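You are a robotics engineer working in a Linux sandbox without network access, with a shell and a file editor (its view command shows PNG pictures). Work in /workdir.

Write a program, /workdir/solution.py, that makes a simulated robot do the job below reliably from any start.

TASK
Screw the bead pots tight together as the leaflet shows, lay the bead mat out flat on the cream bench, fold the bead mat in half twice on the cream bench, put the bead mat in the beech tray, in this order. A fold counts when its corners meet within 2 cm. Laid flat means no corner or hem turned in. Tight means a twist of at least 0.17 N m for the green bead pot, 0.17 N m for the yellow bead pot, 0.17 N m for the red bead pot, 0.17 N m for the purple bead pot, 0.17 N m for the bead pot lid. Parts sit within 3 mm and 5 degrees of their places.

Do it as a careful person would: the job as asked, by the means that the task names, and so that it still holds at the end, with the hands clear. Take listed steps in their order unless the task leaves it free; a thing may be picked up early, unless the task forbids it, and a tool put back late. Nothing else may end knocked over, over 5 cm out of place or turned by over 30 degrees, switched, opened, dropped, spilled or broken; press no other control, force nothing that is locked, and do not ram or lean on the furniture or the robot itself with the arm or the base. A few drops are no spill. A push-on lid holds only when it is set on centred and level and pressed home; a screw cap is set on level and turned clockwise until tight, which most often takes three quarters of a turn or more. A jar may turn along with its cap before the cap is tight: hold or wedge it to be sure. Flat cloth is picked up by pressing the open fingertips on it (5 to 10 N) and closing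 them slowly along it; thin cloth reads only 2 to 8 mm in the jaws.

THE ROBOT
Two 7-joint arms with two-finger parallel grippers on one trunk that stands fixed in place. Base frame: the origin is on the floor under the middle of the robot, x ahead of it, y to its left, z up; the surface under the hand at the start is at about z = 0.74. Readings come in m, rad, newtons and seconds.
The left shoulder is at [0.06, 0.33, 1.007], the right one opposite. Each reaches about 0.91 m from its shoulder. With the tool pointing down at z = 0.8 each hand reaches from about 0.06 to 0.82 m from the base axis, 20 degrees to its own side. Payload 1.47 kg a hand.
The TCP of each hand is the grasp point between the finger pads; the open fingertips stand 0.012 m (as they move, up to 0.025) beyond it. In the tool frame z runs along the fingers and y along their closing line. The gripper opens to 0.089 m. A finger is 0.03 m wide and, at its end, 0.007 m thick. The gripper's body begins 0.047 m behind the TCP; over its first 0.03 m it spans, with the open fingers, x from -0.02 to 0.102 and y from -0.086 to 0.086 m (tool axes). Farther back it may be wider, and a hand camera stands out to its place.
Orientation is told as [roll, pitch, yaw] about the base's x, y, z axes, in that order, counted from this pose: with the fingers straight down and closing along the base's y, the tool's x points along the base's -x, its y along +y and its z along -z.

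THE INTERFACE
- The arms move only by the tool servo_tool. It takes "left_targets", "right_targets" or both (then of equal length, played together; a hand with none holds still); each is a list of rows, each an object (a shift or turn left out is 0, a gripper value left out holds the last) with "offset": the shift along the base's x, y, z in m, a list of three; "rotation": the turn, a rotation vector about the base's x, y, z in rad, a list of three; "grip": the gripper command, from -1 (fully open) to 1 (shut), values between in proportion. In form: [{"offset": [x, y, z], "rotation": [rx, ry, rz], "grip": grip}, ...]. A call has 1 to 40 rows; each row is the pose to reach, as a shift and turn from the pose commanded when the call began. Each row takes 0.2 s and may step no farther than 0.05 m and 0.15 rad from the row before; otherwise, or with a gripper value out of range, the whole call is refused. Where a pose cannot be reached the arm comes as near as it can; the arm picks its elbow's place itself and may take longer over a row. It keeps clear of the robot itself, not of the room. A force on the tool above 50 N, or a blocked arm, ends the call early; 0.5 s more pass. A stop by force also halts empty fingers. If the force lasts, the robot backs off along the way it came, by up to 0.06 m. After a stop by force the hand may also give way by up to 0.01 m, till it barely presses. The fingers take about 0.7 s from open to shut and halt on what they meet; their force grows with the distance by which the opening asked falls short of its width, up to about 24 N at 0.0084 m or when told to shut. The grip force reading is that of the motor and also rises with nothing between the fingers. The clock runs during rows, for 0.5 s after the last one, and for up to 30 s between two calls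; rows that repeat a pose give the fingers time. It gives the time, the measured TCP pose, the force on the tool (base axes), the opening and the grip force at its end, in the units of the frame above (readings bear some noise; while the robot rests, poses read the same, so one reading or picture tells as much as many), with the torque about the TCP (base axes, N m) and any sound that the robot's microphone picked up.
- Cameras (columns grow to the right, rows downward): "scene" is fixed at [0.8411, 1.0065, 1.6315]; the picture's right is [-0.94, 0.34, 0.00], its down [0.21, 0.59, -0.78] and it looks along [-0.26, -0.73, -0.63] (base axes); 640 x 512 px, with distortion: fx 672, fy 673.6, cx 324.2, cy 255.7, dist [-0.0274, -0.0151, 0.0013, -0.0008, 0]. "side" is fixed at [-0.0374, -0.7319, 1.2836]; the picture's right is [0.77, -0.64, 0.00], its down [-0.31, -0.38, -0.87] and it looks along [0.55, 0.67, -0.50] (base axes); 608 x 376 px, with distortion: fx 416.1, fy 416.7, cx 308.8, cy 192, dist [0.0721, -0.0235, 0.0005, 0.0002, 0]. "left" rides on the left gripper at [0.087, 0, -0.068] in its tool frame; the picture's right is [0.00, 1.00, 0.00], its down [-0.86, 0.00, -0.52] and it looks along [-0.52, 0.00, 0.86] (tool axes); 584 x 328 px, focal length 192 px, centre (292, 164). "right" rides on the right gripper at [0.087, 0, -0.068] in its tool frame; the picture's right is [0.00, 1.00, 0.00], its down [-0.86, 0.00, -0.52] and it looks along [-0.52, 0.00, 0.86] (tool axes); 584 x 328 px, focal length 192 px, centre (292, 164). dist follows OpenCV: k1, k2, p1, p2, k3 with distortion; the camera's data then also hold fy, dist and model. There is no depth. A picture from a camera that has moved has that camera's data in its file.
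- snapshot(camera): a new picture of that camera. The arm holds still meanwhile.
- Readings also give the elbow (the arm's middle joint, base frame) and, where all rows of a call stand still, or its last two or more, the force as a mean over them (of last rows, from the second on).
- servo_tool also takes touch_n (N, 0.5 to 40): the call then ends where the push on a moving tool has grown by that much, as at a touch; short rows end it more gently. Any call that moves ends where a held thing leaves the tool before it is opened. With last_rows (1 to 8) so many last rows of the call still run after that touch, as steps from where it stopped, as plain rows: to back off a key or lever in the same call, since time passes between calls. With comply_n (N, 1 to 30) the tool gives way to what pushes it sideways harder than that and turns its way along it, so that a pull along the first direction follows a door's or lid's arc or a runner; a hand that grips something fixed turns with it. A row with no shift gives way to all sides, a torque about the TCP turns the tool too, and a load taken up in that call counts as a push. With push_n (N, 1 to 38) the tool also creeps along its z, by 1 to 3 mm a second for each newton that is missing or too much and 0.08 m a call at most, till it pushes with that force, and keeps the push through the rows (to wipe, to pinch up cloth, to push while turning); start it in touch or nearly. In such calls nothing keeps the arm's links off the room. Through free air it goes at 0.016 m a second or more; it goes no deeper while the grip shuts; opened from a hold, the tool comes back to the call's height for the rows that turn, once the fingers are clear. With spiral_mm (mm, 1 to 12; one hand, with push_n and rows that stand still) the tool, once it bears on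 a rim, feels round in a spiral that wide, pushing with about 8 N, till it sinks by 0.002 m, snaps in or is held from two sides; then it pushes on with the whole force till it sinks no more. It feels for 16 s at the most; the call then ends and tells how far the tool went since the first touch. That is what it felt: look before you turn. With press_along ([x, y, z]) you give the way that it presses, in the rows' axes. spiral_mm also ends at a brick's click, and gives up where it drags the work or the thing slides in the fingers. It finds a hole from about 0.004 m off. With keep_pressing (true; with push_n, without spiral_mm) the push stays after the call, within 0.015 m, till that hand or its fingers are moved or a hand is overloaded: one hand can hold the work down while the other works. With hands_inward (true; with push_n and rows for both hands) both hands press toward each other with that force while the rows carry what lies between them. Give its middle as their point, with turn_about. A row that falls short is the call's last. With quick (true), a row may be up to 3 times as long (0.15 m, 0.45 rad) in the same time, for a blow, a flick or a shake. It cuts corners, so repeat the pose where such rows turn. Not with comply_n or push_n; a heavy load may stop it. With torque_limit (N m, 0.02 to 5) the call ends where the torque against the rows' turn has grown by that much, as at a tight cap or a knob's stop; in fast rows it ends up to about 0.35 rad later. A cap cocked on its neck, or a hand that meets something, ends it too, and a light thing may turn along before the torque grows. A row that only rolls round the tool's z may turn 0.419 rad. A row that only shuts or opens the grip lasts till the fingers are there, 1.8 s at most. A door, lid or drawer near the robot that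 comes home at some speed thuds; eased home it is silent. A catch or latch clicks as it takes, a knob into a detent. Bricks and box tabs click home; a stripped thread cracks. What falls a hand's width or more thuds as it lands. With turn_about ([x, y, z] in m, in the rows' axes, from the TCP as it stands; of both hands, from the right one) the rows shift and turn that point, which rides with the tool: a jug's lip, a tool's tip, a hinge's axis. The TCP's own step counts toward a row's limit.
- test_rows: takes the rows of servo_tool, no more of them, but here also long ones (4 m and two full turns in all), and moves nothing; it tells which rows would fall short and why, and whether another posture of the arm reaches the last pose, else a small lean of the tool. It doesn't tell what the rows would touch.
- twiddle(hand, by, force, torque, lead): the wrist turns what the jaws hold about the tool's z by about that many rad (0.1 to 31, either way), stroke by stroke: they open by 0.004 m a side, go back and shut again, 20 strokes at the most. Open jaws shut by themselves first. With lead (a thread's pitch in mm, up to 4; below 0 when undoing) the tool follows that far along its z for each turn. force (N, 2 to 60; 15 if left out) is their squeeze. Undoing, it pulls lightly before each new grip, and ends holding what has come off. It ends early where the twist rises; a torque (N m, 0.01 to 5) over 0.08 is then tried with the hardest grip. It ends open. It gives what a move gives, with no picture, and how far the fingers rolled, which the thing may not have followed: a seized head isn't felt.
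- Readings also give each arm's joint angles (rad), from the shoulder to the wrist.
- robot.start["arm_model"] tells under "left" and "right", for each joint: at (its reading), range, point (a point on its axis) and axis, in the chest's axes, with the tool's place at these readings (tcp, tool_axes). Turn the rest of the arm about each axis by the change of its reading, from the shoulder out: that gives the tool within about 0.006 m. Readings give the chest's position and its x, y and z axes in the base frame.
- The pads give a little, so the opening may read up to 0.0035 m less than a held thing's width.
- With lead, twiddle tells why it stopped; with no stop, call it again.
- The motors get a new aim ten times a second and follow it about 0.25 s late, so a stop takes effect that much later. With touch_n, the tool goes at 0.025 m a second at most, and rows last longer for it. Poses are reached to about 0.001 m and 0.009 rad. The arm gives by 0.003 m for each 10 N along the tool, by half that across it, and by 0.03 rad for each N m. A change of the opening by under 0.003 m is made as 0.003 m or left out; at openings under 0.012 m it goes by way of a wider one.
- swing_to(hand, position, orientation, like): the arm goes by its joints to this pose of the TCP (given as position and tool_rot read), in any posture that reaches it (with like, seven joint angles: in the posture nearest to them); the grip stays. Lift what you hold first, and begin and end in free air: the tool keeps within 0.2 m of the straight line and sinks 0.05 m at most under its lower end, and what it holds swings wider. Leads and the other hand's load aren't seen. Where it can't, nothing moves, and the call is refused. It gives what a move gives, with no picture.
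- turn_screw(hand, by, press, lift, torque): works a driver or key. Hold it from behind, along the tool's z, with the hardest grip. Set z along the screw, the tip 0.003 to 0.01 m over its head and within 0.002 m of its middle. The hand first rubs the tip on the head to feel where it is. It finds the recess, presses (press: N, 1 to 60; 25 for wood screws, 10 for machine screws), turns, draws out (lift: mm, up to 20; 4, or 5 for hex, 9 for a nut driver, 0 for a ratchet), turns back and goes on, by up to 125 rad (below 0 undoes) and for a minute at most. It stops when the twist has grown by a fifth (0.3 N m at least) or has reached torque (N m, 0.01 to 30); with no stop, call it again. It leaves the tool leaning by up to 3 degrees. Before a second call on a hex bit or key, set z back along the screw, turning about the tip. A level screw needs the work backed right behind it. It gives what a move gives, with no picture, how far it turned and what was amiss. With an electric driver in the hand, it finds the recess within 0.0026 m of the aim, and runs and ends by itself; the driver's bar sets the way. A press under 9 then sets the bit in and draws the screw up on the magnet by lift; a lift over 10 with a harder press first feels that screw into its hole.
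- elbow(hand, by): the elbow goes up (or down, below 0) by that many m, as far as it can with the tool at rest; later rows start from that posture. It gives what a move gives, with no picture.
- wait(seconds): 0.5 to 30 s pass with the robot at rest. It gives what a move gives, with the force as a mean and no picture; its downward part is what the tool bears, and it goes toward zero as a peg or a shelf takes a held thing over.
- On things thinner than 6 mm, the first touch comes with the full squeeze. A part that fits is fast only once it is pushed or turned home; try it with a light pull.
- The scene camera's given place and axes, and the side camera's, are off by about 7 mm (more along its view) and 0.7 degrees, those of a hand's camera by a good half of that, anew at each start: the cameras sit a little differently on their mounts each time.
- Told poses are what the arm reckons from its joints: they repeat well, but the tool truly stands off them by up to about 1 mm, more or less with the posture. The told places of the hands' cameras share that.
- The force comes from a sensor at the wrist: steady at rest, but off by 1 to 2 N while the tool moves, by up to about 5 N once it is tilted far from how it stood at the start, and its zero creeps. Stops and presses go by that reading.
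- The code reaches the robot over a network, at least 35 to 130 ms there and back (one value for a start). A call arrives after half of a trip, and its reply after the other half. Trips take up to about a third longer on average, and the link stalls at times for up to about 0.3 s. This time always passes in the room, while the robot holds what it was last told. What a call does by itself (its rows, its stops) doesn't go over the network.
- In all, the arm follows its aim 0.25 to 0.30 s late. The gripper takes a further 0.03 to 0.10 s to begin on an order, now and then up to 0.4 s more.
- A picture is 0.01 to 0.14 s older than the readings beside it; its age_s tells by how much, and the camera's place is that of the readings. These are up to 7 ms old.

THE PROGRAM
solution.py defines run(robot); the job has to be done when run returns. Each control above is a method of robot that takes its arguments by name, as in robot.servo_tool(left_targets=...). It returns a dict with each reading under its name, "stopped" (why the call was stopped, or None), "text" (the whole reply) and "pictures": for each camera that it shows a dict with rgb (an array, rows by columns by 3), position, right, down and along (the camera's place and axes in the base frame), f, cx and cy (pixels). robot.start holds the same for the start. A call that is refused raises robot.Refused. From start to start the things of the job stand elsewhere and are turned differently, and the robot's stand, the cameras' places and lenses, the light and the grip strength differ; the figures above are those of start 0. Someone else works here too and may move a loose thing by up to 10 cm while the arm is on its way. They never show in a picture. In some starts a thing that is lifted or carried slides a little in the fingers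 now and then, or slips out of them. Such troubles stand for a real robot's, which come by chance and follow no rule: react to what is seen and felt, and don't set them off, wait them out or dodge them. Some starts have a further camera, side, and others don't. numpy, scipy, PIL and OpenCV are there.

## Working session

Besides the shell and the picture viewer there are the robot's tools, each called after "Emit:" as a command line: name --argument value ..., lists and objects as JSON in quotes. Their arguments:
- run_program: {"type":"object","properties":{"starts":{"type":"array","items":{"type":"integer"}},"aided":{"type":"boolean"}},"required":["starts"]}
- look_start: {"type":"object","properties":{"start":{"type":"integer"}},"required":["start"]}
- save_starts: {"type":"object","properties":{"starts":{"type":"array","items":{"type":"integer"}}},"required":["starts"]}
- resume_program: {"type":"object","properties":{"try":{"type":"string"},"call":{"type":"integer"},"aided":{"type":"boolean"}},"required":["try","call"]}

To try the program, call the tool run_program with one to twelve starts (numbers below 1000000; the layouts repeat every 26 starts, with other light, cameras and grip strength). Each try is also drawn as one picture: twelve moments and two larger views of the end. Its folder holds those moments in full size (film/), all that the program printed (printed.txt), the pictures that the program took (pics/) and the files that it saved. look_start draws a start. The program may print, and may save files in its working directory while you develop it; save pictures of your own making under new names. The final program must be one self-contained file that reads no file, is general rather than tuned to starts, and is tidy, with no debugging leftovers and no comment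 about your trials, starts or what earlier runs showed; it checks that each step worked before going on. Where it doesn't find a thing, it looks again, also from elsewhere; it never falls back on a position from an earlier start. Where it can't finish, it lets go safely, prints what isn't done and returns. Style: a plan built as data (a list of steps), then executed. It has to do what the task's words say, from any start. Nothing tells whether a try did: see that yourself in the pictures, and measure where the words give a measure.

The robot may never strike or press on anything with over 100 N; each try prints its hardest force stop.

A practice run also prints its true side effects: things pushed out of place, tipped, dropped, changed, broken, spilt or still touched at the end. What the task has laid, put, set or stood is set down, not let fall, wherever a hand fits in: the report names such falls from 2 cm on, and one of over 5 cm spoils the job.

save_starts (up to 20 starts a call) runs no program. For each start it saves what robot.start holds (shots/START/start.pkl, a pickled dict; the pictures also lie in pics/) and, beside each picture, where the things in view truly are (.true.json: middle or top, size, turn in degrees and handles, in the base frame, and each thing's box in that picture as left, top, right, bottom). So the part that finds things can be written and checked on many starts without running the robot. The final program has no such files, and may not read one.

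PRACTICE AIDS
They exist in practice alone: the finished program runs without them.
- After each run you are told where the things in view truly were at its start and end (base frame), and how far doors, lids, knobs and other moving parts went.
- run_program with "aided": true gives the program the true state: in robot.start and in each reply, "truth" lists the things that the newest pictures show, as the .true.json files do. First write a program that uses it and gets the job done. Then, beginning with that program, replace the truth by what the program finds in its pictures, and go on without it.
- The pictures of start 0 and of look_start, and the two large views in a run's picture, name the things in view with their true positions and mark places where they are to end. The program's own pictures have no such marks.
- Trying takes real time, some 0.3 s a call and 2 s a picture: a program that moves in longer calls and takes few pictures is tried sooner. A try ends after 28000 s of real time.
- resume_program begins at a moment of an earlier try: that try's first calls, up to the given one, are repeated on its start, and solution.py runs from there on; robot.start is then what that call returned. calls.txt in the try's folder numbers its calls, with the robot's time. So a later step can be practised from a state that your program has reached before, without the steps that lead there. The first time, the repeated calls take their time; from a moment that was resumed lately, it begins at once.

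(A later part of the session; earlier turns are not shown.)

```bash
cd /workdir/dev && cat src/80_mat.py
```

```text
# ---------------------------------------------------------------- laying the mat flat

MAT_DIAGONAL = math.hypot(MAT_LONG, MAT_SHORT)
TIP_DEPTH = 0.026
LAYING_MOVES = 24


def square_to(way):
    return np.array([-way[1], way[0]])


def tip_pinch(xy, inward):
    return Pinch(xy + TIP_DEPTH * inward, square_to(inward), 0.044)


def hem_pinch(tip, partner):
    """A pinch by a corner that closes along the hem which leads to another corner."""
    arm, other = tip.arms_toward(partner)
    along = unit(partner - tip.xy)
    inward = square_to(along) * np.sign(square_to(along) @ other)
    along = arm if abs(arm @ inward) < 0.2 else along
    return Pinch(tip.xy + 0.046 * along + 0.018 * inward, -along, 0.04, one_sided=True)


def loose_tip(worker, shape):
    """The tip of a heap that is most likely a corner of the mat and that the left hand can get at."""
    scene = worker.scene

    def merit(tip):
        inside = tip.xy + TIP_DEPTH * tip.inward
        cramped = max(0.06 - scene.gap(np.array([*above(inside, 0.02), 0.0])), 0, scene.bench.outside(inside) + 0.02)
        trails = tip.angle < 2.0 and tip.inward @ worker.trailing < -0.6
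        return (dist(tip.xy, shape.centre) - 0.04 * max(tip.angle - 1.6, 0) + 0.12 * trails - 3 * cramped
                + 3 * min(spare_reach("left", above(inside, 0.03)), 0))

    return max(shape.tips(widest=math.pi), key=merit)


def trail_out(worker, tip):
    """Hangs the mat by a tip and trails it out to the left; returns the tip at its far end."""
    arms, scene = worker.arms, worker.scene
    end = np.array([scene.bench.low[0] + 0.14, min(scene.bench.high[1] - 0.07, mat_line(scene) + 0.36)])
    worker.rest("right")
    pinch(worker, {"left": tip_pinch(tip.xy, tip.inward)})
    hang_by_one(worker, "left", end - 0.52 * ALONG_Y, MAT_DIAGONAL + 0.005, -math.pi / 2 - heading(tip.inward))
    lay_down(worker, "left", end, ALONG_Y, 0.52)
    shape = outline_of_mat(worker, look_down(worker, {"right": end - 0.36 * ALONG_Y}))
    if not shape.found:
        raise Setback("the bead mat's far end is not to be seen")
    return max(shape.tips(widest=math.pi), key=lambda far: dist(far.xy, arms.at("left")[:2]))


def hang_diagonal(worker, shape):
    """Finds a diagonal by trailing the mat, draws it taut and lays it down, so that the other corners trail."""
    tip = trail_out(worker, loose_tip(worker, shape))
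    diagonal = worker.arms.at("left")[:2] - tip.xy
    if diagonal[1] < 0.2:
        raise Setback("the bead mat stays bunched up")
    pinch(worker, {"right": tip_pinch(tip.xy, unit(tip.inward + unit(diagonal)))})
    hang_by_two(worker, 0.1, 0.26, slack=0.012)
    draw_taut(worker, MAT_DIAGONAL - 2 * TIP_DEPTH - 0.008, 2.0)
    draw_along(worker, ((-0.05, 0.26), (-0.05, 0.16), (0.1, 0.06), (0.225, DRAG_HEIGHT)))
    spread_out(worker, SIDES)


def hem_flaw(hem):
    """How unlike a long hem that lies straight the line between two tips is."""
    left, right = hem
    bends = [math.acos(min(tip.arms_toward(other.xy)[0] @ unit(other.xy - tip.xy), 1)) for tip, other in (hem, hem[::-1])]
    return (sum(bends) + 0.7 * sum(abs(tip.angle - math.pi / 2) for tip in hem)
            + 15 * abs(dist(left.xy, right.xy) - MAT_LONG + 0.005))


def crossing(hem, other):
    """Where two hems cross, well away from their ends; or None."""
    a, b, c, d = (tip.xy for tip in (*hem, *other))
    shares = np.linalg.lstsq(np.array([b - a, c - d]).T, c - a, rcond=None)[0]
    return a + shares[0] * (b - a) if np.abs(shares - 0.5).max() < 0.42 else None


def hem_shows(view, hem, notch):
    """How clearly a hem shows, near a notch in the outline, as a dark line on the layer under it."""
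    way, cell = unit(hem[0].xy - hem[1].xy), 0.0006
    along, across = np.meshgrid(np.arange(-0.1, 0.1, cell), np.arange(-0.016, 0.016, cell), indexing="ij")
    points = above(notch + along[..., None] * way + across[..., None] * square_to(way), 0.003)
    on_mat = ndimage.minimum_filter(view.sample(mat_share(view) * view.clear, points) > 0.6, 15)
    lines = on_mat * ndimage.gaussian_filter(view.sample(view.light, points), (2, 1.6), order=(0, 2))
    best = np.zeros(lines.shape[1])
    for row in lines[::5]:
        best = ndimage.maximum_filter1d(best, 3) + row
    note("shows", round(best.max(), 3), hem[0].xy.round(2), hem[1].xy.round(2))  # dev
    return best.max()


def graspable(scene, hem):
    """Whether two corners lie so that each hand can get at one."""
    left, right = (tip.xy for tip in hem)
    return (dist(left, right) > 0.26 and unit(left - right)[1] > 0.4
            and all(scene.bench.outside(tip.xy + TIP_DEPTH * tip.inward) < -0.008
                    and spare_reach(side, above(tip.xy, 0.03)) > -0.08 for side, tip in zip(SIDES, hem)))


def free_hem(worker, shape):
    """Two corners, the left one first, with a long hem between them that nothing lies on; or None."""
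    def flaw(hem):
        return hem_flaw(hem) + 0.8 * (worker.trailing @ (hem[0].xy + hem[1].xy - 2 * shape.centre) < 0)

    hems = sorted(itertools.combinations(sorted(shape.tips(), key=lambda tip: -tip.xy[1]), 2), key=flaw)
    note("hems", [(round(float(flaw(hem)), 2), (hem[0].xy * 100).round().tolist(), (hem[1].xy * 100).round().tolist()) for hem in hems[:2]])  # dev
    if not hems or flaw(hems[0]) > 2.0:
        return None
    best = hems[0]
    for rival in hems[1:]:
        notch = crossing(best, rival)
        if notch is not None and hem_flaw(rival) < 2.6 and 0.4 < shape.share < 0.7:
            view = look_down(worker, {"left" if notch[1] > 0 else "right": notch}, 0.085)[0]
            show_notch(view, notch)  # dev
            best = max((best, rival), key=lambda hem: hem_shows(view, hem, notch))
            break
    return best if graspable(worker.scene, best) else None


def lay_by_hem(worker, shape, hem, overturn=False):
    """Hangs the mat by a long hem and lays it out with that hem leading, if need be on its other face."""
    left, right = hem
    near = square_to(left.xy - right.xy) @ (shape.centre - right.xy) < 0 and not overturn
    pinch(worker, {"left": hem_pinch(left, right.xy), "right": hem_pinch(right, left.xy)})
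    hang_by_two(worker, 0.32 if near else 0.1, 0.28, slack=0.012)
    draw_taut(worker, MAT_LONG - 0.06, 1.2)
    if near:
        draw_along(worker, ((0.32, 0.27), (0.2, 0.2), (0.07, DRAG_HEIGHT + 0.012), (0.045, DRAG_HEIGHT)))
        spread_out(worker, SIDES)
    elif overturn:
        draw_along(worker, ((-0.07, 0.27), (-0.07, 0.19), (0.17, 0.07), (0.25, 0.055)))
        release(worker, SIDES)
    else:
        draw_along(worker, ((-0.03, 0.27), (-0.03, 0.17), (0.17, DRAG_HEIGHT + 0.012), (0.275, DRAG_HEIGHT)))
        spread_out(worker, SIDES)


def scrape(worker, shape, hem):
    """Draws the mat by its sound hem over the bench's edge, which opens a flap under it or turns that one up."""
    left, right = hem
    lay_by_hem(worker, shape, hem, overturn=square_to(left.xy - right.xy) @ (shape.centre - right.xy) < 0)


def sound_hem(worker, shape):
    """The long hem that has no blunt corner, or None."""
    for ends in ([0, 1], [3, 2]):
        if not shape.blunt[ends].any():
            hem = tuple(min(shape.tips(), key=lambda tip: dist(tip.xy, corner)) for corner in shape.corners[ends])
            if hem_flaw(hem) < 1.2 and graspable(worker.scene, hem):
                return hem
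    return None


def brush(worker, shape):
    """Brushes outward just above the mat where most of a corner is missing, to turn back a flap that lies on top."""
    creases = [(shape.rim[np.argmin(np.linalg.norm(shape.rim - corner, axis=1))], corner) for corner in shape.box.corners]
    crease, corner = max(creases, key=lambda pair: dist(*pair))
    way, side = unit(corner - crease), "left" if corner[1] > shape.centre[1] else "right"
    worker.rest(other_side(side))
    poses = touch_poses(worker, {side: (2 * crease - corner - 0.035 * way, way)}, 0.0)
    touch_down(worker, poses)
    end = leaned(side, poses[side].over(corner))
    worker.arms.go(side, end, end.raised(0.07), step=0.012)


def smooth(worker, shape):
    """Strokes the two corners of the side that lacks most apart."""
    first = np.argmax(shape.lacks)
    ends = sorted(shape.corners[[first, (first + 1) % 4]], key=heading, reverse=True)
    strokes = {}
    for side, corner, other in zip(SIDES, ends, ends[::-1]):
        outward = unit(corner - shape.centre)
        strokes[side] = corner - 0.024 * outward, 0.03 * unit(unit(corner - other) + 0.25 * outward)
    stroke(worker, strokes)


def fetch(worker, shape):
    """Lifts the mat off the tray and lays it on the bench."""
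    worker.rest("left")
    pinch(worker, {"right": Pinch(shape.centre, ALONG_Y)})
    hang_by_one(worker, "right", shape.centre, 0.3, 0.0)
    abandon_mat(worker)


def next_move(worker, shape, moves, gain):
    """What to do next to a mat that has had some moves, with the arguments for it; None once it lies flat."""
    bench = worker.scene.bench
    strokes = len(list(itertools.takewhile(lambda move: move is smooth, reversed(moves))))
    spread = shape.share > 0.86 and bench.outside(shape.rim).max() < 0.01 and shape.rim[:, 0].max() < bench.low[0] + 0.34
    note("flat?", round(shape.share, 3), (shape.lacks * 1000).round(), round(shape.dents * 1000), shape.blunt * 1)  # dev
    if worker.scene.tray.outside(shape.centre) < 0.03:
        return fetch, ()
    if spread and shape.blunt.any():
        if moves[-1:] != [brush]:
            return brush, ()
        if scrape not in moves[-3:] and (hem := sound_hem(worker, shape)):
            return scrape, (hem,)
    elif spread:
        if shape.share > 0.955 and shape.lacks.max() < 0.013 + 0.001 * strokes and shape.dents < 0.009 + 0.001 * strokes:
            return None
        if strokes < 3 and shape.lacks.max() < 0.045 and (not strokes or gain > 0.01 or shape.lacks.max() < 0.025):
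            return smooth, ()
    strip = shape.share > 0.47 and shape.box.size[0] * shape.box.size[1] < 0.6 * MAT_LONG * MAT_SHORT
    hopeful = strip or shape.share > 0.65 or moves[-1:] == [hang_diagonal] or (moves and gain > 0.06)
    since = list(itertools.takewhile(lambda move: move is not hang_diagonal, reversed(moves)))
    if hopeful and since.count(lay_by_hem) < 4 and (hem := free_hem(worker, shape)):
        return lay_by_hem, (hem,)
    return hang_diagonal, ()


def lay_flat(worker):
    """Hangs the mat by a diagonal, then by its long hems, and smooths it, till all of it lies open."""
    moves, share = [], 0.0
    for _ in range(LAYING_MOVES):
        shape = see_mat(worker)
        choice, share = next_move(worker, shape, moves, shape.share - share), shape.share
        if choice is None:
            return
        move, arguments = choice
        moves.append(move)
        note("ACT", move.__name__.split("_")[-1])  # dev
        try:
            move(worker, shape, *arguments)
        except Setback:
            note("setback", sys.exc_info()[1])  # dev
            abandon_mat(worker)
    raise Trouble("the bead mat would not lie flat")


# ---------------------------------------------------------------- folding the mat and putting it away

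OVERHANG, FROM_HEM, SCOOP_TILT = 0.032, 0.048, 0.98


def see_tray(worker):
    """Looks at the tray from above, from more places if it is not where it was."""
    scene, views = worker.scene, []
    for aside in (0.0, 0.12, -0.12):
        views += look_down(worker, {"right": scene.tray.centre + aside * ALONG_Y})
        if tray := find_tray(views, scene.bench, scene.tray):
            note("tray", tray.centre, round(tray.yaw, 3), DEV["truth"].get("beech tray", {}).get("centre"), DEV["truth"].get("beech tray", {}).get("yaw"))  # dev
            scene.tray = tray
            return tray
    raise Trouble("the tray is nowhere to be seen")


def left_rim(tray):
    """The middle of the tray's left rim, and the way that leads out of the tray over it."""
    out, depth = max(((toward(tray.yaw + turn * math.pi / 2), tray.size[turn % 2]) for turn in range(4)),
                     key=lambda option: option[0][1])
    return tray.centre + out * depth / 2, out


def strip_place(scene):
    """Where the middle of the first fold is to lie, and the way along it from the tray."""
    rim, out = left_rim(scene.tray)
    along = unit(out + ALONG_Y)
    slide = np.clip(scene.bench.low[0] + 0.17 - (rim + 0.14 * along)[0], -0.05, 0.05)
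    middle = rim - slide * square_to(out) + (MAT_LONG / 2 - OVERHANG) * along
    return middle - (MAT_SHORT / 4 - 0.01) * square_to(along), along


def check_fold(shape, size):
    """Layers that miss each other make the outline larger than the packet, or dent it."""
    over = shape.box.size - size
    note("folded?", (over * 1000).round(1), round(shape.share, 3), round(shape.dents * 1000), layers(), "GAP", gaps())  # dev
    if over.max() > 0.016 or over.min() < -0.022 or shape.dents > 0.016:
        raise Setback("the corners of the fold do not meet")


def lopsided(worker, side):
    """How much more of the mat lies beyond a hand that pinches its middle line than before it."""
    arms, view = worker.arms, worker.look(side)
    inward = unit(arms.at(other_side(side)) - arms.at(side))[:2]
    depths, spans = np.meshgrid(np.arange(0.01, 0.06, 0.01), np.arange(0.06, 0.16, 0.001), indexing="ij")
    beyond, before = (view.sample(mat_share(view), above(arms.at(side)[:2] + depths[..., None] * inward + sign * spans[..., None]
                                                         * square_to(inward) * OUTWARD[side], 0.002)) > 0.5 for sign in (1, -1))
    return 0.001 * np.median(beyond.sum(1) - before.sum(1))


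def fold_lengthwise(worker):
    """Lifts the mat by its middle line, so that the halves hang together, and lays it with one end on the tray's rim."""
    see_tray(worker)
    near_left, near_right, far_right, far_left = see_mat(worker).corners
    name_layers(far_left, near_left, near_right, far_right)  # dev
    ends = {"left": (near_left + far_left) / 2, "right": (near_right + far_right) / 2}
    along = unit(ends["left"] - ends["right"])
    pinch(worker, {side: Pinch(end - 0.02 * OUTWARD[side] * along + 0.0015 * square_to(along), square_to(along))
                   for side, end in ends.items()})
    misses = [lopsided(worker, side) for side in SIDES]
    note("lopsided", np.array(misses) * 1000, true_flanks(worker))  # dev
    if max(map(abs, misses)) > 0.012:
        raise Setback("the bead mat was not taken by its middle")
    lay_strip(worker)
    check_fold(see_mat(worker), (MAT_LONG + 0.005, MAT_SHORT / 2 + 0.005))


def lay_strip(worker):
    """Lowers the doubled mat beside the bench and draws it over the edge to its place."""
    scene = worker.scene
    end, along = strip_place(scene)
    way, angle = -square_to(along), heading(along)
    start = end - way * (end[0] - scene.bench.low[0] + 0.045) / way[0]
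    middle, first_angle, _ = hands_line(worker.arms)
    swing(worker, [(*middle, first_angle, 0.18), (*start, math.pi / 2, 0.19), (*start, math.pi / 2, 0.1)], settle=1)
    note("hung", layers(True))  # dev
    swing(worker, [(*(start + 0.1 * way), angle, DRAG_HEIGHT + 0.012), (*end, angle, DRAG_HEIGHT)],
          step=0.022, settle=1, right_higher=TRAY_HEIGHT + 0.003)
    note("drawn", layers(True))  # dev
    slip_off(worker, way, 0.02)
    scene.mat_at, worker.trailing = end - 0.05 * way, unit(ALONG_Y - ALONG_X)


def scoop_pose(side, tip, height, way, width, tilt=SCOOP_TILT):
    """A hand with its fingers slanting down along a way and its lower fingertip at a place.

    A tilt below zero turns the hand over, so that the fingers slant the other way.
    """
    pose = Pose(np.zeros(3), wrap(heading(way) - math.pi / 2) + OUTWARD[side] * math.pi, width=width, roll=-tilt)
    _, across, along = pose.axes.T
    return replace(pose, at=above(tip, height) - tip_length(width) * along + width / 2 * across * np.sign(across[2]))


def scoop(worker, side, tip, way, depth, heights):
    """Pushes the lower fingertip so deep under an edge of the mat, and shuts the jaws while it rises."""
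    arms, width = worker.arms, 0.05
    start = scoop_pose(side, tip - (depth + 0.015) * way, heights[0], way, width)
    worker.rest(other_side(side))
    bring_hands(worker, {side: start.raised(0.08)})
    if arms.go(side, start, step=0.02, settle=1) or arms.go(side, start.over(start.at[:2] + (depth + 0.015) * way), step=0.008, settle=1):
        raise Setback("a hand cannot get at the edge of the bead mat")
    closeup(worker, side)  # dev
    arms.go(side, *(scoop_pose(side, tip, height, way, opening)
                    for height, opening in np.linspace((heights[0], width), (heights[1], 0.0), 5)[1:]), settle=3)
    worker.pinches[side] = Pinch(tip, way)
    note("scooped", side, arms.opening(side), arms.read(side, "ft_force"), mat_state(True), DEV["truth"].get("beech tray", {}).get("centre"))  # dev
    if not pinching(worker, side):
        raise Setback("the edge of the bead mat could not be taken")


def drawn_off(pose):
    """Where a slanting hand stands once it has left the edge that it held."""
    return pose.over(pose.at[:2] - 0.032 * unit(pose.axes[:2, 2]), pose.height + 0.037)


def slanted(side, tip, height, way, tilt):
    """A shut hand that slants as much as its reach allows, up to a tilt."""
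    poses = [scoop_pose(side, tip, height, way, 0.0, less) for less in np.linspace(tilt, math.copysign(0.15, tilt), 14)]
    return next((pose for pose in poses if reaches(side, pose, drawn_off(pose))), poses[-1])


def draw_off(worker, side, width):
    """Opens a slanting hand a little and draws it off the mat."""
    arms = worker.arms
    pose = arms.pose(side)
    back = drawn_off(pose)
    arms.go(side, pose.raised(0.003, width=width / 2), pose.raised(0.005, width=width), settle=1)
    arms.go(side, back, back.raised(0.05, roll=pose.roll * 0.6), leaned(side, back.raised(0.1, roll=0.0)), step=0.02)
    worker.pinches.clear()


def fold_across(worker):
    """Takes both layers of the end that lies on the tray's rim and turns them over, like a page, on to the other end."""
    scene = worker.scene
    strip = see_mat(worker)
    near_left, near_right, _, far_left = strip.corners
    rim, out = left_rim(scene.tray)
    along = toward(strip.box.yaw)
    raised = Shape(look_down(worker, {"right": near_right + 0.05 * ALONG_X}, 0.16), Grid.around(rim, 0.16, 0.002), 0.024).rim
    near_right, far_right = (raised[np.argmax(raised @ (sign * square_to(along) - along))] for sign in (1, -1))
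    edge = near_right + FROM_HEM * unit(far_right - near_right)
    depth = ((rim - edge) @ out - F2["from_rim"]) / (along @ out)
    if not -0.005 < depth < 0.04:
        raise Setback("the end of the bead mat does not lie on the tray's rim")
    tip, goal = edge + depth * along, near_left + FROM_HEM * unit(far_left - near_left)
    note("end", near_right, far_right, "depth", depth, "held", MAT_LONG - dist(tip, goal), mat_state())  # dev
    goal = goal - (MAT_LONG - dist(tip, goal) + F2["extra"]) * along
    side = "right" if reaches("right", slanted("right", goal, 0.02, along, -0.8)) else "left"
    last = slanted(side, goal, 0.02, along, -0.8).roll
    scoop(worker, side, tip, along, depth, (0.0135, 0.03))
    turn = [scoop_pose(side, tip + (goal - tip) * (1 - math.cos(math.pi * share)) / 2,
                       0.03 - 0.011 * share + 0.115 * math.sin(math.pi * share), along, 0.0,
                       SCOOP_TILT - (SCOOP_TILT + last) * share) for share in np.linspace(0.1, 1, 10)]
    move_mat(worker, {side: [worker.arms.pose(side).raised(0.012), *turn]}, step=0.02, settle=1, upright=False)
    note("turned", last, mat_state(True))  # dev
    draw_off(worker, side, 0.016)
    scene.mat_at = goal - 0.06 * along
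    check_fold(see_mat(worker), (MAT_LONG / 2, MAT_SHORT / 2))


def put_in_tray(worker):
    """Takes the packet by its fold and draws it over the tray's rim, so that its layers trail together."""
    tray = see_tray(worker)
    packet, depth = see_mat(worker).box, 0.015
    along, (_, out) = toward(packet.yaw), left_rim(tray)
    tip = packet.place((depth - packet.size[0] / 2, 0.0))
    scoop(worker, "right", tip, along, depth, (0.0075, 0.0135))
    end = tray.centre - (MAT_LONG / 4 - depth + 0.002) * out + square_to(out) * np.clip(tray.centre[0] - 0.52, 0, 0.03)
    stations = ((tip - 0.04 * along, 0.075, along, SCOOP_TILT), (end + 0.19 * out, 0.075, out, SCOOP_TILT),
                (end + 0.09 * out, 0.075, out, SCOOP_TILT), (end + 0.02 * out, 0.045, out, 0.9), (end, 0.024, out, 0.8))
    move_mat(worker, {"right": [slanted("right", *station) for station in stations]},
             step=0.018, settle=1, upright=False)
    note("laid", worker.arms.read("right", "ft_force"), mat_state(True))  # dev
    draw_off(worker, "right", 0.02)
    worker.scene.mat_at = tray.centre
    shape = see_mat(worker, TRAY_FLOOR + 0.004)
    note("in tray", tray.outside(shape.rim).max())  # dev
    check_fold(shape, (MAT_LONG / 2, MAT_SHORT / 2))
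    if tray.outside(shape.rim).max() > 0:
        raise Setback("the bead mat hangs over the tray's rim")


F2 = dict(from_rim=0.011, extra=0.0)
```

Emit:
run_program --starts '[3,12,15,18,21,10,13,0,2,7,9,19]' --aided true

```text
start 3: the program ran to its end; ended at 1301 s after 790 calls; force stops 0; side effects: bm mat is still touched; picture: runs/067_start3/film.png
truly, at the start (base frame, m): blue bead pot middle [0.586, -0.075, 0.756], turned -98.0 degrees; green bead pot middle [0.694, -0.182, 0.756], turned -168.0 degrees; yellow bead pot middle [0.716, -0.08, 0.756], turned 20.0 degrees; red bead pot middle [0.596, -0.255, 0.756], turned -42.0 degrees; purple bead pot middle [0.69, -0.378, 0.756], turned -164.0 degrees; bead pot lid middle [0.71, 0.155, 0.747], turned -143.0 degrees; bead mat middle [0.479, 0.052, 0.755], its own corners [[0.543, 0.172, 0.741], [0.522, 0.071, 0.741], [0.475, 0.009, 0.767], [0.555, 0.026, 0.741]], 28% lying open; cream bench top [0.687, -0.19, 0.74], turned -90.0 degrees; beech tray top [0.642, -0.579, 0.745], turned -73.0 degrees
truly, at the end (base frame, m): blue bead pot middle [0.721, 0.324, 0.756], turned 172.0 degrees; green bead pot middle [0.721, 0.324, 0.782], turned 113.0 degrees; yellow bead pot middle [0.721, 0.324, 0.808], turned -56.0 degrees; red bead pot middle [0.721, 0.324, 0.834], turned -116.0 degrees; purple bead pot middle [0.721, 0.324, 0.86], turned -151.0 degrees; bead pot lid middle [0.721, 0.324, 0.877], turned 156.0 degrees; bead mat middle [0.478, 0.201, 0.753], its own corners [[0.517, 0.077, 0.748], [0.526, 0.197, 0.741], [0.532, 0.345, 0.742], [0.539, 0.082, 0.752]], 35% lying open; cream bench top [0.687, -0.19, 0.74], turned -90.0 degrees; beech tray top [0.642, -0.579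, 0.745], turned -73.0 degrees
RuntimeError: dev time cap

start 12: the program ran to its end; ended at 1303 s after 818 calls; force stops 0; side effects: bm mat is still touched; picture: runs/067_start12/film.png
truly, at the start (base frame, m): blue bead pot middle [0.65, 0.034, 0.756], turned 87.0 degrees; green bead pot middle [0.614, -0.092, 0.756], turned -127.0 degrees; yellow bead pot middle [0.699, 0.273, 0.756], turned -32.0 degrees; red bead pot middle [0.618, 0.114, 0.756], turned -32.0 degrees; purple bead pot middle [0.725, 0.039, 0.756], turned -106.0 degrees; bead pot lid middle [0.855, 0.272, 0.747], turned -128.0 degrees; bead mat middle [0.482, 0.24, 0.757], its own corners [[0.438, 0.358, 0.755], [0.514, 0.264, 0.749], [0.418, 0.111, 0.78], [0.562, 0.306, 0.741]], 31% lying open; cream bench top [0.687, -0.04, 0.74], turned -90.0 degrees; beech tray top [0.659, -0.433, 0.745], turned -76.0 degrees
truly, at the end (base frame, m): blue bead pot middle [0.696, 0.514, 0.756], turned 38.0 degrees; green bead pot middle [0.696, 0.514, 0.782], turned -173.0 degrees; yellow bead pot middle [0.696, 0.514, 0.808], turned -83.0 degrees; red bead pot middle [0.696, 0.514, 0.834], turned -100.0 degrees; purple bead pot middle [0.696, 0.514, 0.86], turned 171.0 degrees; bead pot lid middle [0.696, 0.514, 0.877], turned 144.0 degrees; bead mat middle [0.341, -0.22, 0.76], its own corners [[0.34, -0.393, 0.705], [0.334, -0.047, 0.706], [0.344, -0.043, 0.704], [0.342, -0.394, 0.704]], 10% lying open; cream bench top [0.687, -0.04, 0.74], turned -90.0 degrees; beech tray top [0.659, -0.433, 0.745], turned -76.0 degrees; beech tray middle [0.659, -0.433, 0.752], turned -76.0 degrees
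Laying the bead mat out again: the bead mat was not taken by its middle.
Laying the bead mat out again: the bead mat was not taken by its middle.
RuntimeError: dev time cap

start 15: the program ran to its end; ended at 1302 s after 803 calls; force stops 0; side effects: bm mat is still touched; picture: runs/067_start15/film.png
truly, at the start (base frame, m): blue bead pot middle [0.542, -0.026, 0.756], turned -179.0 degrees; green bead pot middle [0.636, -0.107, 0.756], turned -73.0 degrees; yellow bead pot middle [0.798, 0.121, 0.756], turned -145.0 degrees; red bead pot middle [0.654, -0.207, 0.756], turned 9.0 degrees; purple bead pot middle [0.486, -0.163, 0.756], turned 8.0 degrees; bead pot lid middle [0.634, 0.022, 0.747], turned 30.0 degrees; bead mat middle [0.401, 0.074, 0.757], its own corners [[0.448, 0.207, 0.742], [0.446, 0.084, 0.751], [0.407, 0.013, 0.773], [0.441, 0.109, 0.794]], 26% lying open; cream bench top [0.637, -0.19, 0.74], turned -90.0 degrees; beech tray top [0.596, -0.551, 0.745], turned -111.0 degrees
truly, at the end (base frame, m): blue bead pot middle [0.719, 0.363, 0.756], turned 103.0 degrees; green bead pot middle [0.719, 0.363, 0.782], turned -64.0 degrees; yellow bead pot middle [0.719, 0.363, 0.808], turned 130.0 degrees; red bead pot middle [0.719, 0.363, 0.834], turned -56.0 degrees; purple bead pot middle [0.719, 0.363, 0.86], turned -84.0 degrees; bead pot lid middle [0.719, 0.363, 0.877], turned -75.0 degrees; bead mat middle [0.433, -0.003, 0.938], its own corners [[0.431, 0.173, 0.977], [0.443, -0.135, 0.897], [0.428, -0.144, 0.867], [0.432, 0.171, 0.978]], 27% lying open; cream bench top [0.637, -0.19, 0.74], turned -90.0 degrees; beech tray top [0.596, -0.549, 0.745], turned -111.0 degrees; bead pot leaflet middle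 [0.84, -0.171, 0.873], turned -90.0 degrees
Laying the bead mat out again: the edge of the bead mat could not be taken.
RuntimeError: dev time cap

start 18: the program ran to its end; ended at 1301 s after 715 calls; force stops 0; side effects: none; picture: runs/067_start18/film.png
truly, at the start (base frame, m): blue bead pot middle [0.523, 0.714, 0.756], turned -55.0 degrees; green bead pot middle [0.495, 0.56, 0.756], turned -172.0 degrees; yellow bead pot middle [0.574, 0.608, 0.756], turned 93.0 degrees; red bead pot middle [0.413, 0.455, 0.756], turned 64.0 degrees; purple bead pot middle [0.568, 0.361, 0.756], turned 25.0 degrees; bead pot lid middle [0.609, 0.702, 0.747], turned 17.0 degrees; bead mat middle [0.363, 0.722, 0.757], its own corners [[0.408, 0.85, 0.773], [0.404, 0.735, 0.741], [0.35, 0.687, 0.772], [0.43, 0.74, 0.741]], 28% lying open; cream bench top [0.537, 0.41, 0.74], turned -90.0 degrees; beech tray top [0.479, 0.02, 0.745], turned -109.0 degrees; beech tray middle [0.479, 0.02, 0.752], turned -109.0 degrees; bead pot leaflet middle [0.731, 0.41, 0.873], turned -90.0 degrees
truly, at the end (base frame, m): blue bead pot middle [0.3, 0.947, 0.756], turned 74.0 degrees; green bead pot middle [0.3, 0.947, 0.782], turned -37.0 degrees; yellow bead pot middle [0.3, 0.947, 0.808], turned -137.0 degrees; red bead pot middle [0.3, 0.947, 0.834], turned -168.0 degrees; purple bead pot middle [0.3, 0.947, 0.86], turned -154.0 degrees; bead pot lid middle [0.3, 0.947, 0.877], turned -39.0 degrees; bead mat middle [0.377, 0.639, 0.753], its own corners [[0.38, 0.761, 0.749], [0.373, 0.619, 0.759], [0.372, 0.787, 0.741], [0.475, 0.531, 0.741]], 26% lying open; cream bench top [0.537, 0.41, 0.74], turned -90.0 degrees; beech tray top [0.479,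 0.019, 0.745], turned -109.0 degrees; bead pot leaflet middle [0.731, 0.41, 0.873], turned -90.0 degrees
Laying the bead mat out again: gross.
RuntimeError: dev time cap

start 21: the program ran to its end; ended at 1304 s after 663 calls; force stops 0; side effects: bm mat is still touched; picture: runs/067_start21/film.png
truly, at the start (base frame, m): blue bead pot middle [0.663, 0.072, 0.756], turned -95.0 degrees; green bead pot middle [0.473, -0.177, 0.756], turned 129.0 degrees; yellow bead pot middle [0.538, -0.016, 0.756], turned -122.0 degrees; red bead pot middle [0.535, -0.095, 0.756], turned -175.0 degrees; purple bead pot middle [0.445, -0.268, 0.756], turned -125.0 degrees; bead pot lid middle [0.572, 0.185, 0.747], turned 130.0 degrees; bead mat middle [0.347, 0.117, 0.758], its own corners [[0.339, 0.246, 0.761], [0.391, 0.145, 0.741], [0.361, 0.063, 0.775], [0.383, 0.177, 0.741]], 26% lying open; cream bench top [0.537, -0.19, 0.74], turned -90.0 degrees; beech tray top [0.519, -0.578, 0.745], turned -86.0 degrees; bead pot leaflet middle [0.727, -0.205, 0.873], turned -89.0 degrees
truly, at the end (base frame, m): blue bead pot middle [0.663, 0.072, 0.756], turned -95.0 degrees; green bead pot middle [0.521, -0.174, 0.756], turned 128.0 degrees; yellow bead pot middle [0.555, -0.016, 0.756], turned -125.0 degrees; red bead pot middle [0.556, -0.091, 0.756], turned -170.0 degrees; purple bead pot middle [0.518, -0.279, 0.756], turned -142.0 degrees; bead pot lid middle [0.604, 0.193, 0.747], turned 141.0 degrees; bead mat middle [0.324, -0.104, 0.981], its own corners [[0.353, -0.161, 0.823], [0.289, -0.134, 0.949], [0.388, -0.116, 1.152], [0.324, -0.013, 0.871]], 12% lying open; cream bench top [0.537, -0.19, 0.74], turned -90.0 degrees;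 beech tray top [0.519, -0.577, 0.745], turned -87.0 degrees; beech tray middle [0.519, -0.577, 0.752], turned -87.0 degrees
POTS FAILED the blue bead pot is nowhere to be seen
Laying the bead mat out again: gross.
RuntimeError: dev time cap

start 10: the program ran to its end; ended at 1161 s after 678 calls; force stops 2, the hardest at 66 N; side effects: bm pot purple is still touched; picture: runs/067_start10/film.png
truly, at the start (base frame, m): blue bead pot middle [0.644, -0.106, 0.756], turned -37.0 degrees; green bead pot middle [0.678, -0.223, 0.756], turned 81.0 degrees; yellow bead pot middle [0.686, 0.257, 0.756], turned 150.0 degrees; red bead pot middle [0.647, 0.007, 0.756], turned 18.0 degrees; purple bead pot middle [0.516, -0.186, 0.756], turned 60.0 degrees; bead pot lid middle [0.564, 0.093, 0.747], turned -89.0 degrees; bead mat middle [0.418, 0.153, 0.76], its own corners [[0.392, 0.271, 0.764], [0.462, 0.17, 0.745], [0.427, 0.089, 0.791], [0.422, 0.212, 0.769]], 23% lying open; cream bench top [0.637, -0.09, 0.74], turned -90.0 degrees; beech tray top [0.614, -0.438, 0.745], turned -84.0 degrees
truly, at the end (base frame, m): blue bead pot middle [0.664, -0.256, 0.756], turned 173.0 degrees; green bead pot middle [0.664, -0.256, 0.782], turned -15.0 degrees; yellow bead pot middle [0.664, -0.256, 0.808], turned 61.0 degrees; red bead pot middle [0.664, -0.256, 0.834], turned -44.0 degrees; purple bead pot middle [0.664, -0.257, 0.861], turned 20.0 degrees; bead pot lid middle [0.673, 0.095, 0.747], turned -79.0 degrees; bead mat middle [0.544, -0.099, 0.745], its own corners [[0.487, -0.014, 0.75], [0.477, -0.025, 0.742], [0.476, -0.028, 0.742], [0.481, -0.017, 0.741]], 27% lying open; cream bench top [0.637, -0.09, 0.74], turned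 -90.0 degrees; beech tray top [0.614, -0.44, 0.745], turned -83.0 degrees; bead pot leaflet middle [0.828, -0.077, 0.873], turned -92.0 degrees; beech tray middle [0.614, -0.44, 0.752], turned -83.0 degrees
POTS FAILED the blue bead pot is nowhere to be seen
Laying the bead mat out again: a hand cannot get at the edge of the bead mat.
<run_path>.Trouble: the left hand finds no free way

start 13: the program ran to its end; ended at 1203 s after 764 calls; force stops 0; side effects: none; picture: runs/067_start13/film.png
truly, at the start (base frame, m): blue bead pot middle [0.735, -0.088, 0.756], turned 75.0 degrees; green bead pot middle [0.569, -0.136, 0.756], turned -124.0 degrees; yellow bead pot middle [0.681, 0.145, 0.756], turned -92.0 degrees; red bead pot middle [0.738, -0.28, 0.756], turned 175.0 degrees; purple bead pot middle [0.599, -0.248, 0.756], turned 120.0 degrees; bead pot lid middle [0.646, 0.037, 0.747], turned 33.0 degrees; bead mat middle [0.51, 0.161, 0.758], its own corners [[0.494, 0.287, 0.765], [0.547, 0.178, 0.745], [0.504, 0.123, 0.776], [0.55, 0.215, 0.762]], 25% lying open; cream bench top [0.687, -0.14, 0.74], turned -90.0 degrees; beech tray top [0.617, -0.514, 0.745], turned -94.0 degrees
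truly, at the end (base frame, m): blue bead pot middle [0.719, 0.331, 0.756], turned -137.0 degrees; green bead pot middle [0.719, 0.331, 0.782], turned 49.0 degrees; yellow bead pot middle [0.719, 0.331, 0.808], turned -150.0 degrees; red bead pot middle [0.719, 0.331, 0.834], turned 9.0 degrees; purple bead pot middle [0.719, 0.331, 0.86], turned -57.0 degrees; bead pot lid middle [0.719, 0.331, 0.877], turned -106.0 degrees; bead mat middle [0.584, -0.501, 0.749], its own corners [[0.529, -0.415, 0.746], [0.546, -0.419, 0.771], [0.535, -0.406, 0.755], [0.53, -0.417, 0.756]], 27% lying open; cream bench top [0.687, -0.14, 0.74], turned -90.0 degrees; beech tray top [0.617, -0.511, 0.745], turned -94.0 degrees; beech tray middle [0.617, -0.511, 0.752], turned -94.0 degrees; bead pot leaflet middle [0.881, -0.14, 0.873], turned -90.0 degrees

start 0: the program ran to its end; ended at 1300 s after 805 calls; force stops 0; side effects: bm mat is still touched; picture: runs/067_start0/film.png
truly, at the start (base frame, m): blue bead pot middle [0.578, 0.153, 0.756], turned 87.0 degrees; green bead pot middle [0.674, -0.043, 0.756], turned 127.0 degrees; yellow bead pot middle [0.494, 0.053, 0.756], turned -48.0 degrees; red bead pot middle [0.559, -0.067, 0.756], turned -78.0 degrees; purple bead pot middle [0.683, -0.25, 0.756], turned 137.0 degrees; bead pot lid middle [0.775, 0.319, 0.747], turned 41.0 degrees; bead mat middle [0.519, 0.259, 0.76], its own corners [[0.529, 0.393, 0.741], [0.552, 0.29, 0.741], [0.532, 0.222, 0.785], [0.523, 0.31, 0.795]], 25% lying open; cream bench top [0.637, -0.04, 0.74], turned -90.0 degrees; beech tray top [0.488, -0.334, 0.745], turned -86.0 degrees; beech tray middle [0.488, -0.334, 0.752], turned -86.0 degrees; bead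 pot leaflet middle [0.831, -0.04, 0.873], turned -90.0 degrees
truly, at the end (base frame, m): blue bead pot middle [0.719, 0.393, 0.756], turned -67.0 degrees; green bead pot middle [0.719, 0.393, 0.782], turned 32.0 degrees; yellow bead pot middle [0.719, 0.393, 0.808], turned -144.0 degrees; red bead pot middle [0.719, 0.393, 0.834], turned -176.0 degrees; purple bead pot middle [0.719, 0.393, 0.86], turned 75.0 degrees; bead pot lid middle [0.719, 0.393, 0.877], turned -51.0 degrees; bead mat middle [0.415, 0.052, 0.916], its own corners [[0.432, 0.134, 0.976], [0.365, -0.035, 0.814], [0.437, -0.148, 0.983], [0.372, 0.127, 0.804]], 22% lying open; cream bench top [0.637, -0.04, 0.74], turned -90.0 degrees; beech tray top [0.487, -0.334, 0.745], turned -86.0 degrees; beech tray middle [0.487, -0.334, 0.752], turned -86.0 degrees; bead pot leaflet middle [0.831, -0.04, 0.873], turned -90.0 degrees
Laying the bead mat out again: gross.
RuntimeError: dev time cap

start 2: the program ran to its end; ended at 1301 s after 731 calls; force stops 3, the hardest at 75 N; side effects: bm mat is still touched; picture: runs/067_start2/film.png
truly, at the start (base frame, m): blue bead pot middle [0.668, 0.109, 0.756], turned 114.0 degrees; green bead pot middle [0.621, -0.128, 0.756], turned 78.0 degrees; yellow bead pot middle [0.643, 0.021, 0.756], turned -63.0 degrees; red bead pot middle [0.664, 0.211, 0.756], turned -163.0 degrees; purple bead pot middle [0.708, -0.067, 0.756], turned -142.0 degrees; bead pot lid middle [0.889, 0.181, 0.747], turned 157.0 degrees; bead mat middle [0.476, 0.213, 0.756], its own corners [[0.436, 0.335, 0.76], [0.511, 0.237, 0.75], [0.395, 0.079, 0.746], [0.574, 0.27, 0.741]], 35% lying open; cream bench top [0.687, -0.09, 0.74],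 turned -90.0 degrees; beech tray top [0.605, -0.342, 0.745], turned -82.0 degrees
truly, at the end (base frame, m): blue bead pot middle [0.692, -0.239, 0.756], turned -142.0 degrees; green bead pot middle [0.692, -0.239, 0.782], turned -155.0 degrees; yellow bead pot middle [0.692, -0.239, 0.808], turned 130.0 degrees; red bead pot middle [0.692, -0.239, 0.834], turned 27.0 degrees; purple bead pot middle [0.692, -0.239, 0.861], turned 171.0 degrees; bead pot lid middle [0.692, -0.239, 0.878], turned 146.0 degrees; bead mat middle [0.454, -0.003, 0.92], its own corners [[0.499, -0.14, 0.983], [0.496, 0.148, 0.992], [0.379, 0.164, 0.832], [0.45, -0.169, 0.814]], 29% lying open; cream bench top [0.687, -0.09, 0.74], turned -90.0 degrees; beech tray top [0.606, -0.382, 0.745], turned -92.0 degrees; beech tray middle [0.606, -0.382, 0.752], turned -92.0 degrees; bead pot leaflet middle [0.868, -0.098, 0.873], turned -90.0 degrees
POTS FAILED no hand can get at the bead pot lid
Laying the bead mat out again: gross.
Laying the bead mat out again: the bead mat was not taken by its middle.
RuntimeError: dev time cap

start 7: the program ran to its end; ended at 1300 s after 797 calls; force stops 0; side effects: bm mat is still touched; picture: runs/067_start7/film.png
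truly, at the start (base frame, m): blue bead pot middle [0.53, -0.156, 0.756], turned -96.0 degrees; green bead pot middle [0.562, -0.325, 0.756], turned -161.0 degrees; yellow bead pot middle [0.413, -0.141, 0.756], turned -90.0 degrees; red bead pot middle [0.503, 0.036, 0.756], turned 82.0 degrees; purple bead pot middle [0.409, -0.246, 0.756], turned -166.0 degrees; bead pot lid middle [0.516, 0.122, 0.747], turned 47.0 degrees; bead mat middle [0.337, 0.106, 0.757], its own corners [[0.37, 0.243, 0.743], [0.377, 0.114, 0.741], [0.332, 0.056, 0.763], [0.417, 0.148, 0.741]], 30% lying open; cream bench top [0.537, -0.19, 0.74], turned -90.0 degrees; beech tray top [0.437, -0.53, 0.745], turned -95.0 degrees; bead pot leaflet middle [0.728, -0.174, 0.873], turned -89.0 degrees
truly, at the end (base frame, m): blue bead pot middle [0.719, 0.367, 0.756], turned -138.0 degrees; green bead pot middle [0.719, 0.367, 0.782], turned 172.0 degrees; yellow bead pot middle [0.719, 0.367, 0.808], turned -137.0 degrees; red bead pot middle [0.719, 0.367, 0.834], turned 37.0 degrees; purple bead pot middle [0.719, 0.367, 0.86], turned 133.0 degrees; bead pot lid middle [0.719, 0.367, 0.877], turned -4.0 degrees; bead mat middle [0.385, 0.009, 0.744], its own corners [[0.448, 0.164, 0.741], [0.502, -0.164, 0.741], [0.259, -0.135, 0.742], [0.262, 0.154, 0.748]], 87% lying open; cream bench top [0.537, -0.19, 0.74], turned -90.0 degrees; beech tray top [0.437, -0.529, 0.745], turned -95.0 degrees; beech tray middle [0.437, -0.529, 0.752], turned -95.0 degrees; bead pot leaflet middle [0.728, -0.174, 0.873], turned -89.0 degrees
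Laying the bead mat out again: the edge of the bead mat could not be taken.
RuntimeError: dev time cap

start 9: the program ran to its end; ended at 1307 s after 761 calls; force stops 0; side effects: bm mat is still touched; picture: runs/067_start9/film.png
truly, at the start (base frame, m): blue bead pot middle [0.425, -0.175, 0.756], turned 50.0 degrees; green bead pot middle [0.513, -0.192, 0.756], turned 8.0 degrees; yellow bead pot middle [0.471, -0.054, 0.756], turned -159.0 degrees; red bead pot middle [0.667, 0.096, 0.756], turned 70.0 degrees; purple bead pot middle [0.432, -0.358, 0.756], turned -14.0 degrees; bead pot lid middle [0.515, 0.062, 0.747], turned -54.0 degrees; bead mat middle [0.379, 0.092, 0.76], its own corners [[0.369, 0.213, 0.755], [0.418, 0.101, 0.753], [0.361, 0.038, 0.789], [0.462, 0.129, 0.741]], 25% lying open; cream bench top [0.537, -0.19, 0.74], turned -90.0 degrees; beech tray top [0.432, -0.57, 0.745], turned -99.0 degrees; beech tray middle [0.432, -0.57, 0.752], turned -99.0 degrees; bead pot leaflet middle [0.721, -0.222, 0.873], turned -92.0 degrees
truly, at the end (base frame, m): blue bead pot middle [0.719, 0.356, 0.756], turned 5.0 degrees; green bead pot middle [0.719, 0.356, 0.782], turned -36.0 degrees; yellow bead pot middle [0.719, 0.356, 0.808], turned 177.0 degrees; red bead pot middle [0.719, 0.356, 0.834], turned 26.0 degrees; purple bead pot middle [0.719, 0.356, 0.86], turned -37.0 degrees; bead pot lid middle [0.719, 0.356, 0.877], turned -117.0 degrees; bead mat middle [0.384, 0.008, 0.743], its own corners [[0.493, 0.189, 0.741], [0.491, -0.164, 0.752], [0.276, -0.172, 0.741], [0.275, 0.181, 0.742]], 89% lying open; cream bench top [0.537, -0.19, 0.74], turned -90.0 degrees; beech tray top [0.433, -0.57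, 0.745], turned -99.0 degrees; bead pot leaflet middle [0.721, -0.222, 0.873], turned -92.0 degrees; beech tray middle [0.433, -0.57, 0.752], turned -99.0 degrees
RuntimeError: dev time cap

start 19: the program ran to its end; ended at 1305 s after 794 calls; force stops 0; side effects: bm mat is still touched; picture: runs/067_start19/film.png
truly, at the start (base frame, m): blue bead pot middle [0.461, -0.171, 0.756], turned 96.0 degrees; green bead pot middle [0.57, -0.153, 0.756], turned 47.0 degrees; yellow bead pot middle [0.586, 0.099, 0.756], turned 69.0 degrees; red bead pot middle [0.616, 0.021, 0.756], turned -76.0 degrees; purple bead pot middle [0.506, -0.058, 0.756], turned 168.0 degrees; bead pot lid middle [0.756, 0.263, 0.747], turned -169.0 degrees; bead mat middle [0.471, 0.231, 0.756], its own corners [[0.511, 0.368, 0.742], [0.507, 0.243, 0.75], [0.47, 0.18, 0.767], [0.555, 0.252, 0.741]], 30% lying open; cream bench top [0.587, -0.04, 0.74], turned -90.0 degrees; beech tray top [0.456, -0.407, 0.745], turned -104.0 degrees; beech tray middle [0.456, -0.407, 0.752], turned -104.0 degrees; bead pot leaflet middle [0.781, -0.04, 0.873], turned -90.0 degrees
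truly, at the end (base frame, m): blue bead pot middle [0.697, 0.514, 0.756], turned -14.0 degrees; green bead pot middle [0.697, 0.514, 0.782], turned -62.0 degrees; yellow bead pot middle [0.697, 0.514, 0.808], turned -37.0 degrees; red bead pot middle [0.697, 0.514, 0.834], turned -163.0 degrees; purple bead pot middle [0.697, 0.514, 0.86], turned 74.0 degrees; bead pot lid middle [0.697, 0.514, 0.877], turned 104.0 degrees; bead mat middle [0.475, -0.055, 0.745], its own corners [[0.424, 0.036, 0.745], [0.432, 0.034, 0.758], [0.431, 0.02, 0.768], [0.425, 0.035, 0.743]], 26% lying open; cream bench top [0.587, -0.04, 0.74], turned -90.0 degrees; beech tray top [0.456, -0.406, 0.745], turned -104.0 degrees; bead pot leaflet middle [0.781, -0.04, 0.873], turned -90.0 degrees; beech tray middle [0.456, -0.406, 0.752], turned -104.0 degrees
RuntimeError: dev time cap
```

```bash
cd /workdir/dev; cat sm.sh; for s in 3 12 15 18 21 10 13 0 2 7 9 19; do echo "== $s"; grep -E "STEP (lay|fold|put|tighten)|ACT|SETBACK|setback|folded\?|POTS|lopsided|dragged" ../runs/067_start$s/printed.txt | sed -E 's/ +/ /g' | awk '{ if ($0 ~ /ACT/) {printf "%s ", $NF} else {print substr($0,1,210)} }'; echo; done
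```

```text
#!/bin/bash
# one line a run: the acts and how open the mat lay before each
for d in /workdir/runs/$1; do echo "$(basename $d | sed s/start//): $(sed -n '/STEP lay/,$p' $d/log.txt | awk '/mat area/{o=$8; n=substr($1,2)} /ACT/{printf "%s:%s %s, ", n, o, substr($4,1,4)} /shows/{printf "s%s ", $4} /\] span/{printf "[%.2f] ", $4} /STEP fold.*once/{printf "%s:%s FLAT ", n, o} /folded\?/{printf "%s:GAP%s ", n, $NF} /in tray/{printf "tray%.3f ", $5} /out of reach/{printf "r "; next} /left the tool/{printf "slip "; next} /setback|Trouble|Refused|Error|!/{s=$0; sub(/^\[[0-9]+ [0-9]+s\] */,"",s); printf "<%s> ", substr(s,1,40)} /END/{t=$2} END{printf "end %s %s", o, t}')"; done
== 3

== 12

== 15

== 18

== 21
POTS FAILED the blue bead pot is nowhere to be seen

== 10
POTS FAILED the blue bead pot is nowhere to be seen

== 13

== 0

== 2
POTS FAILED no hand can get at the bead pot lid

== 7

== 9

== 19
```

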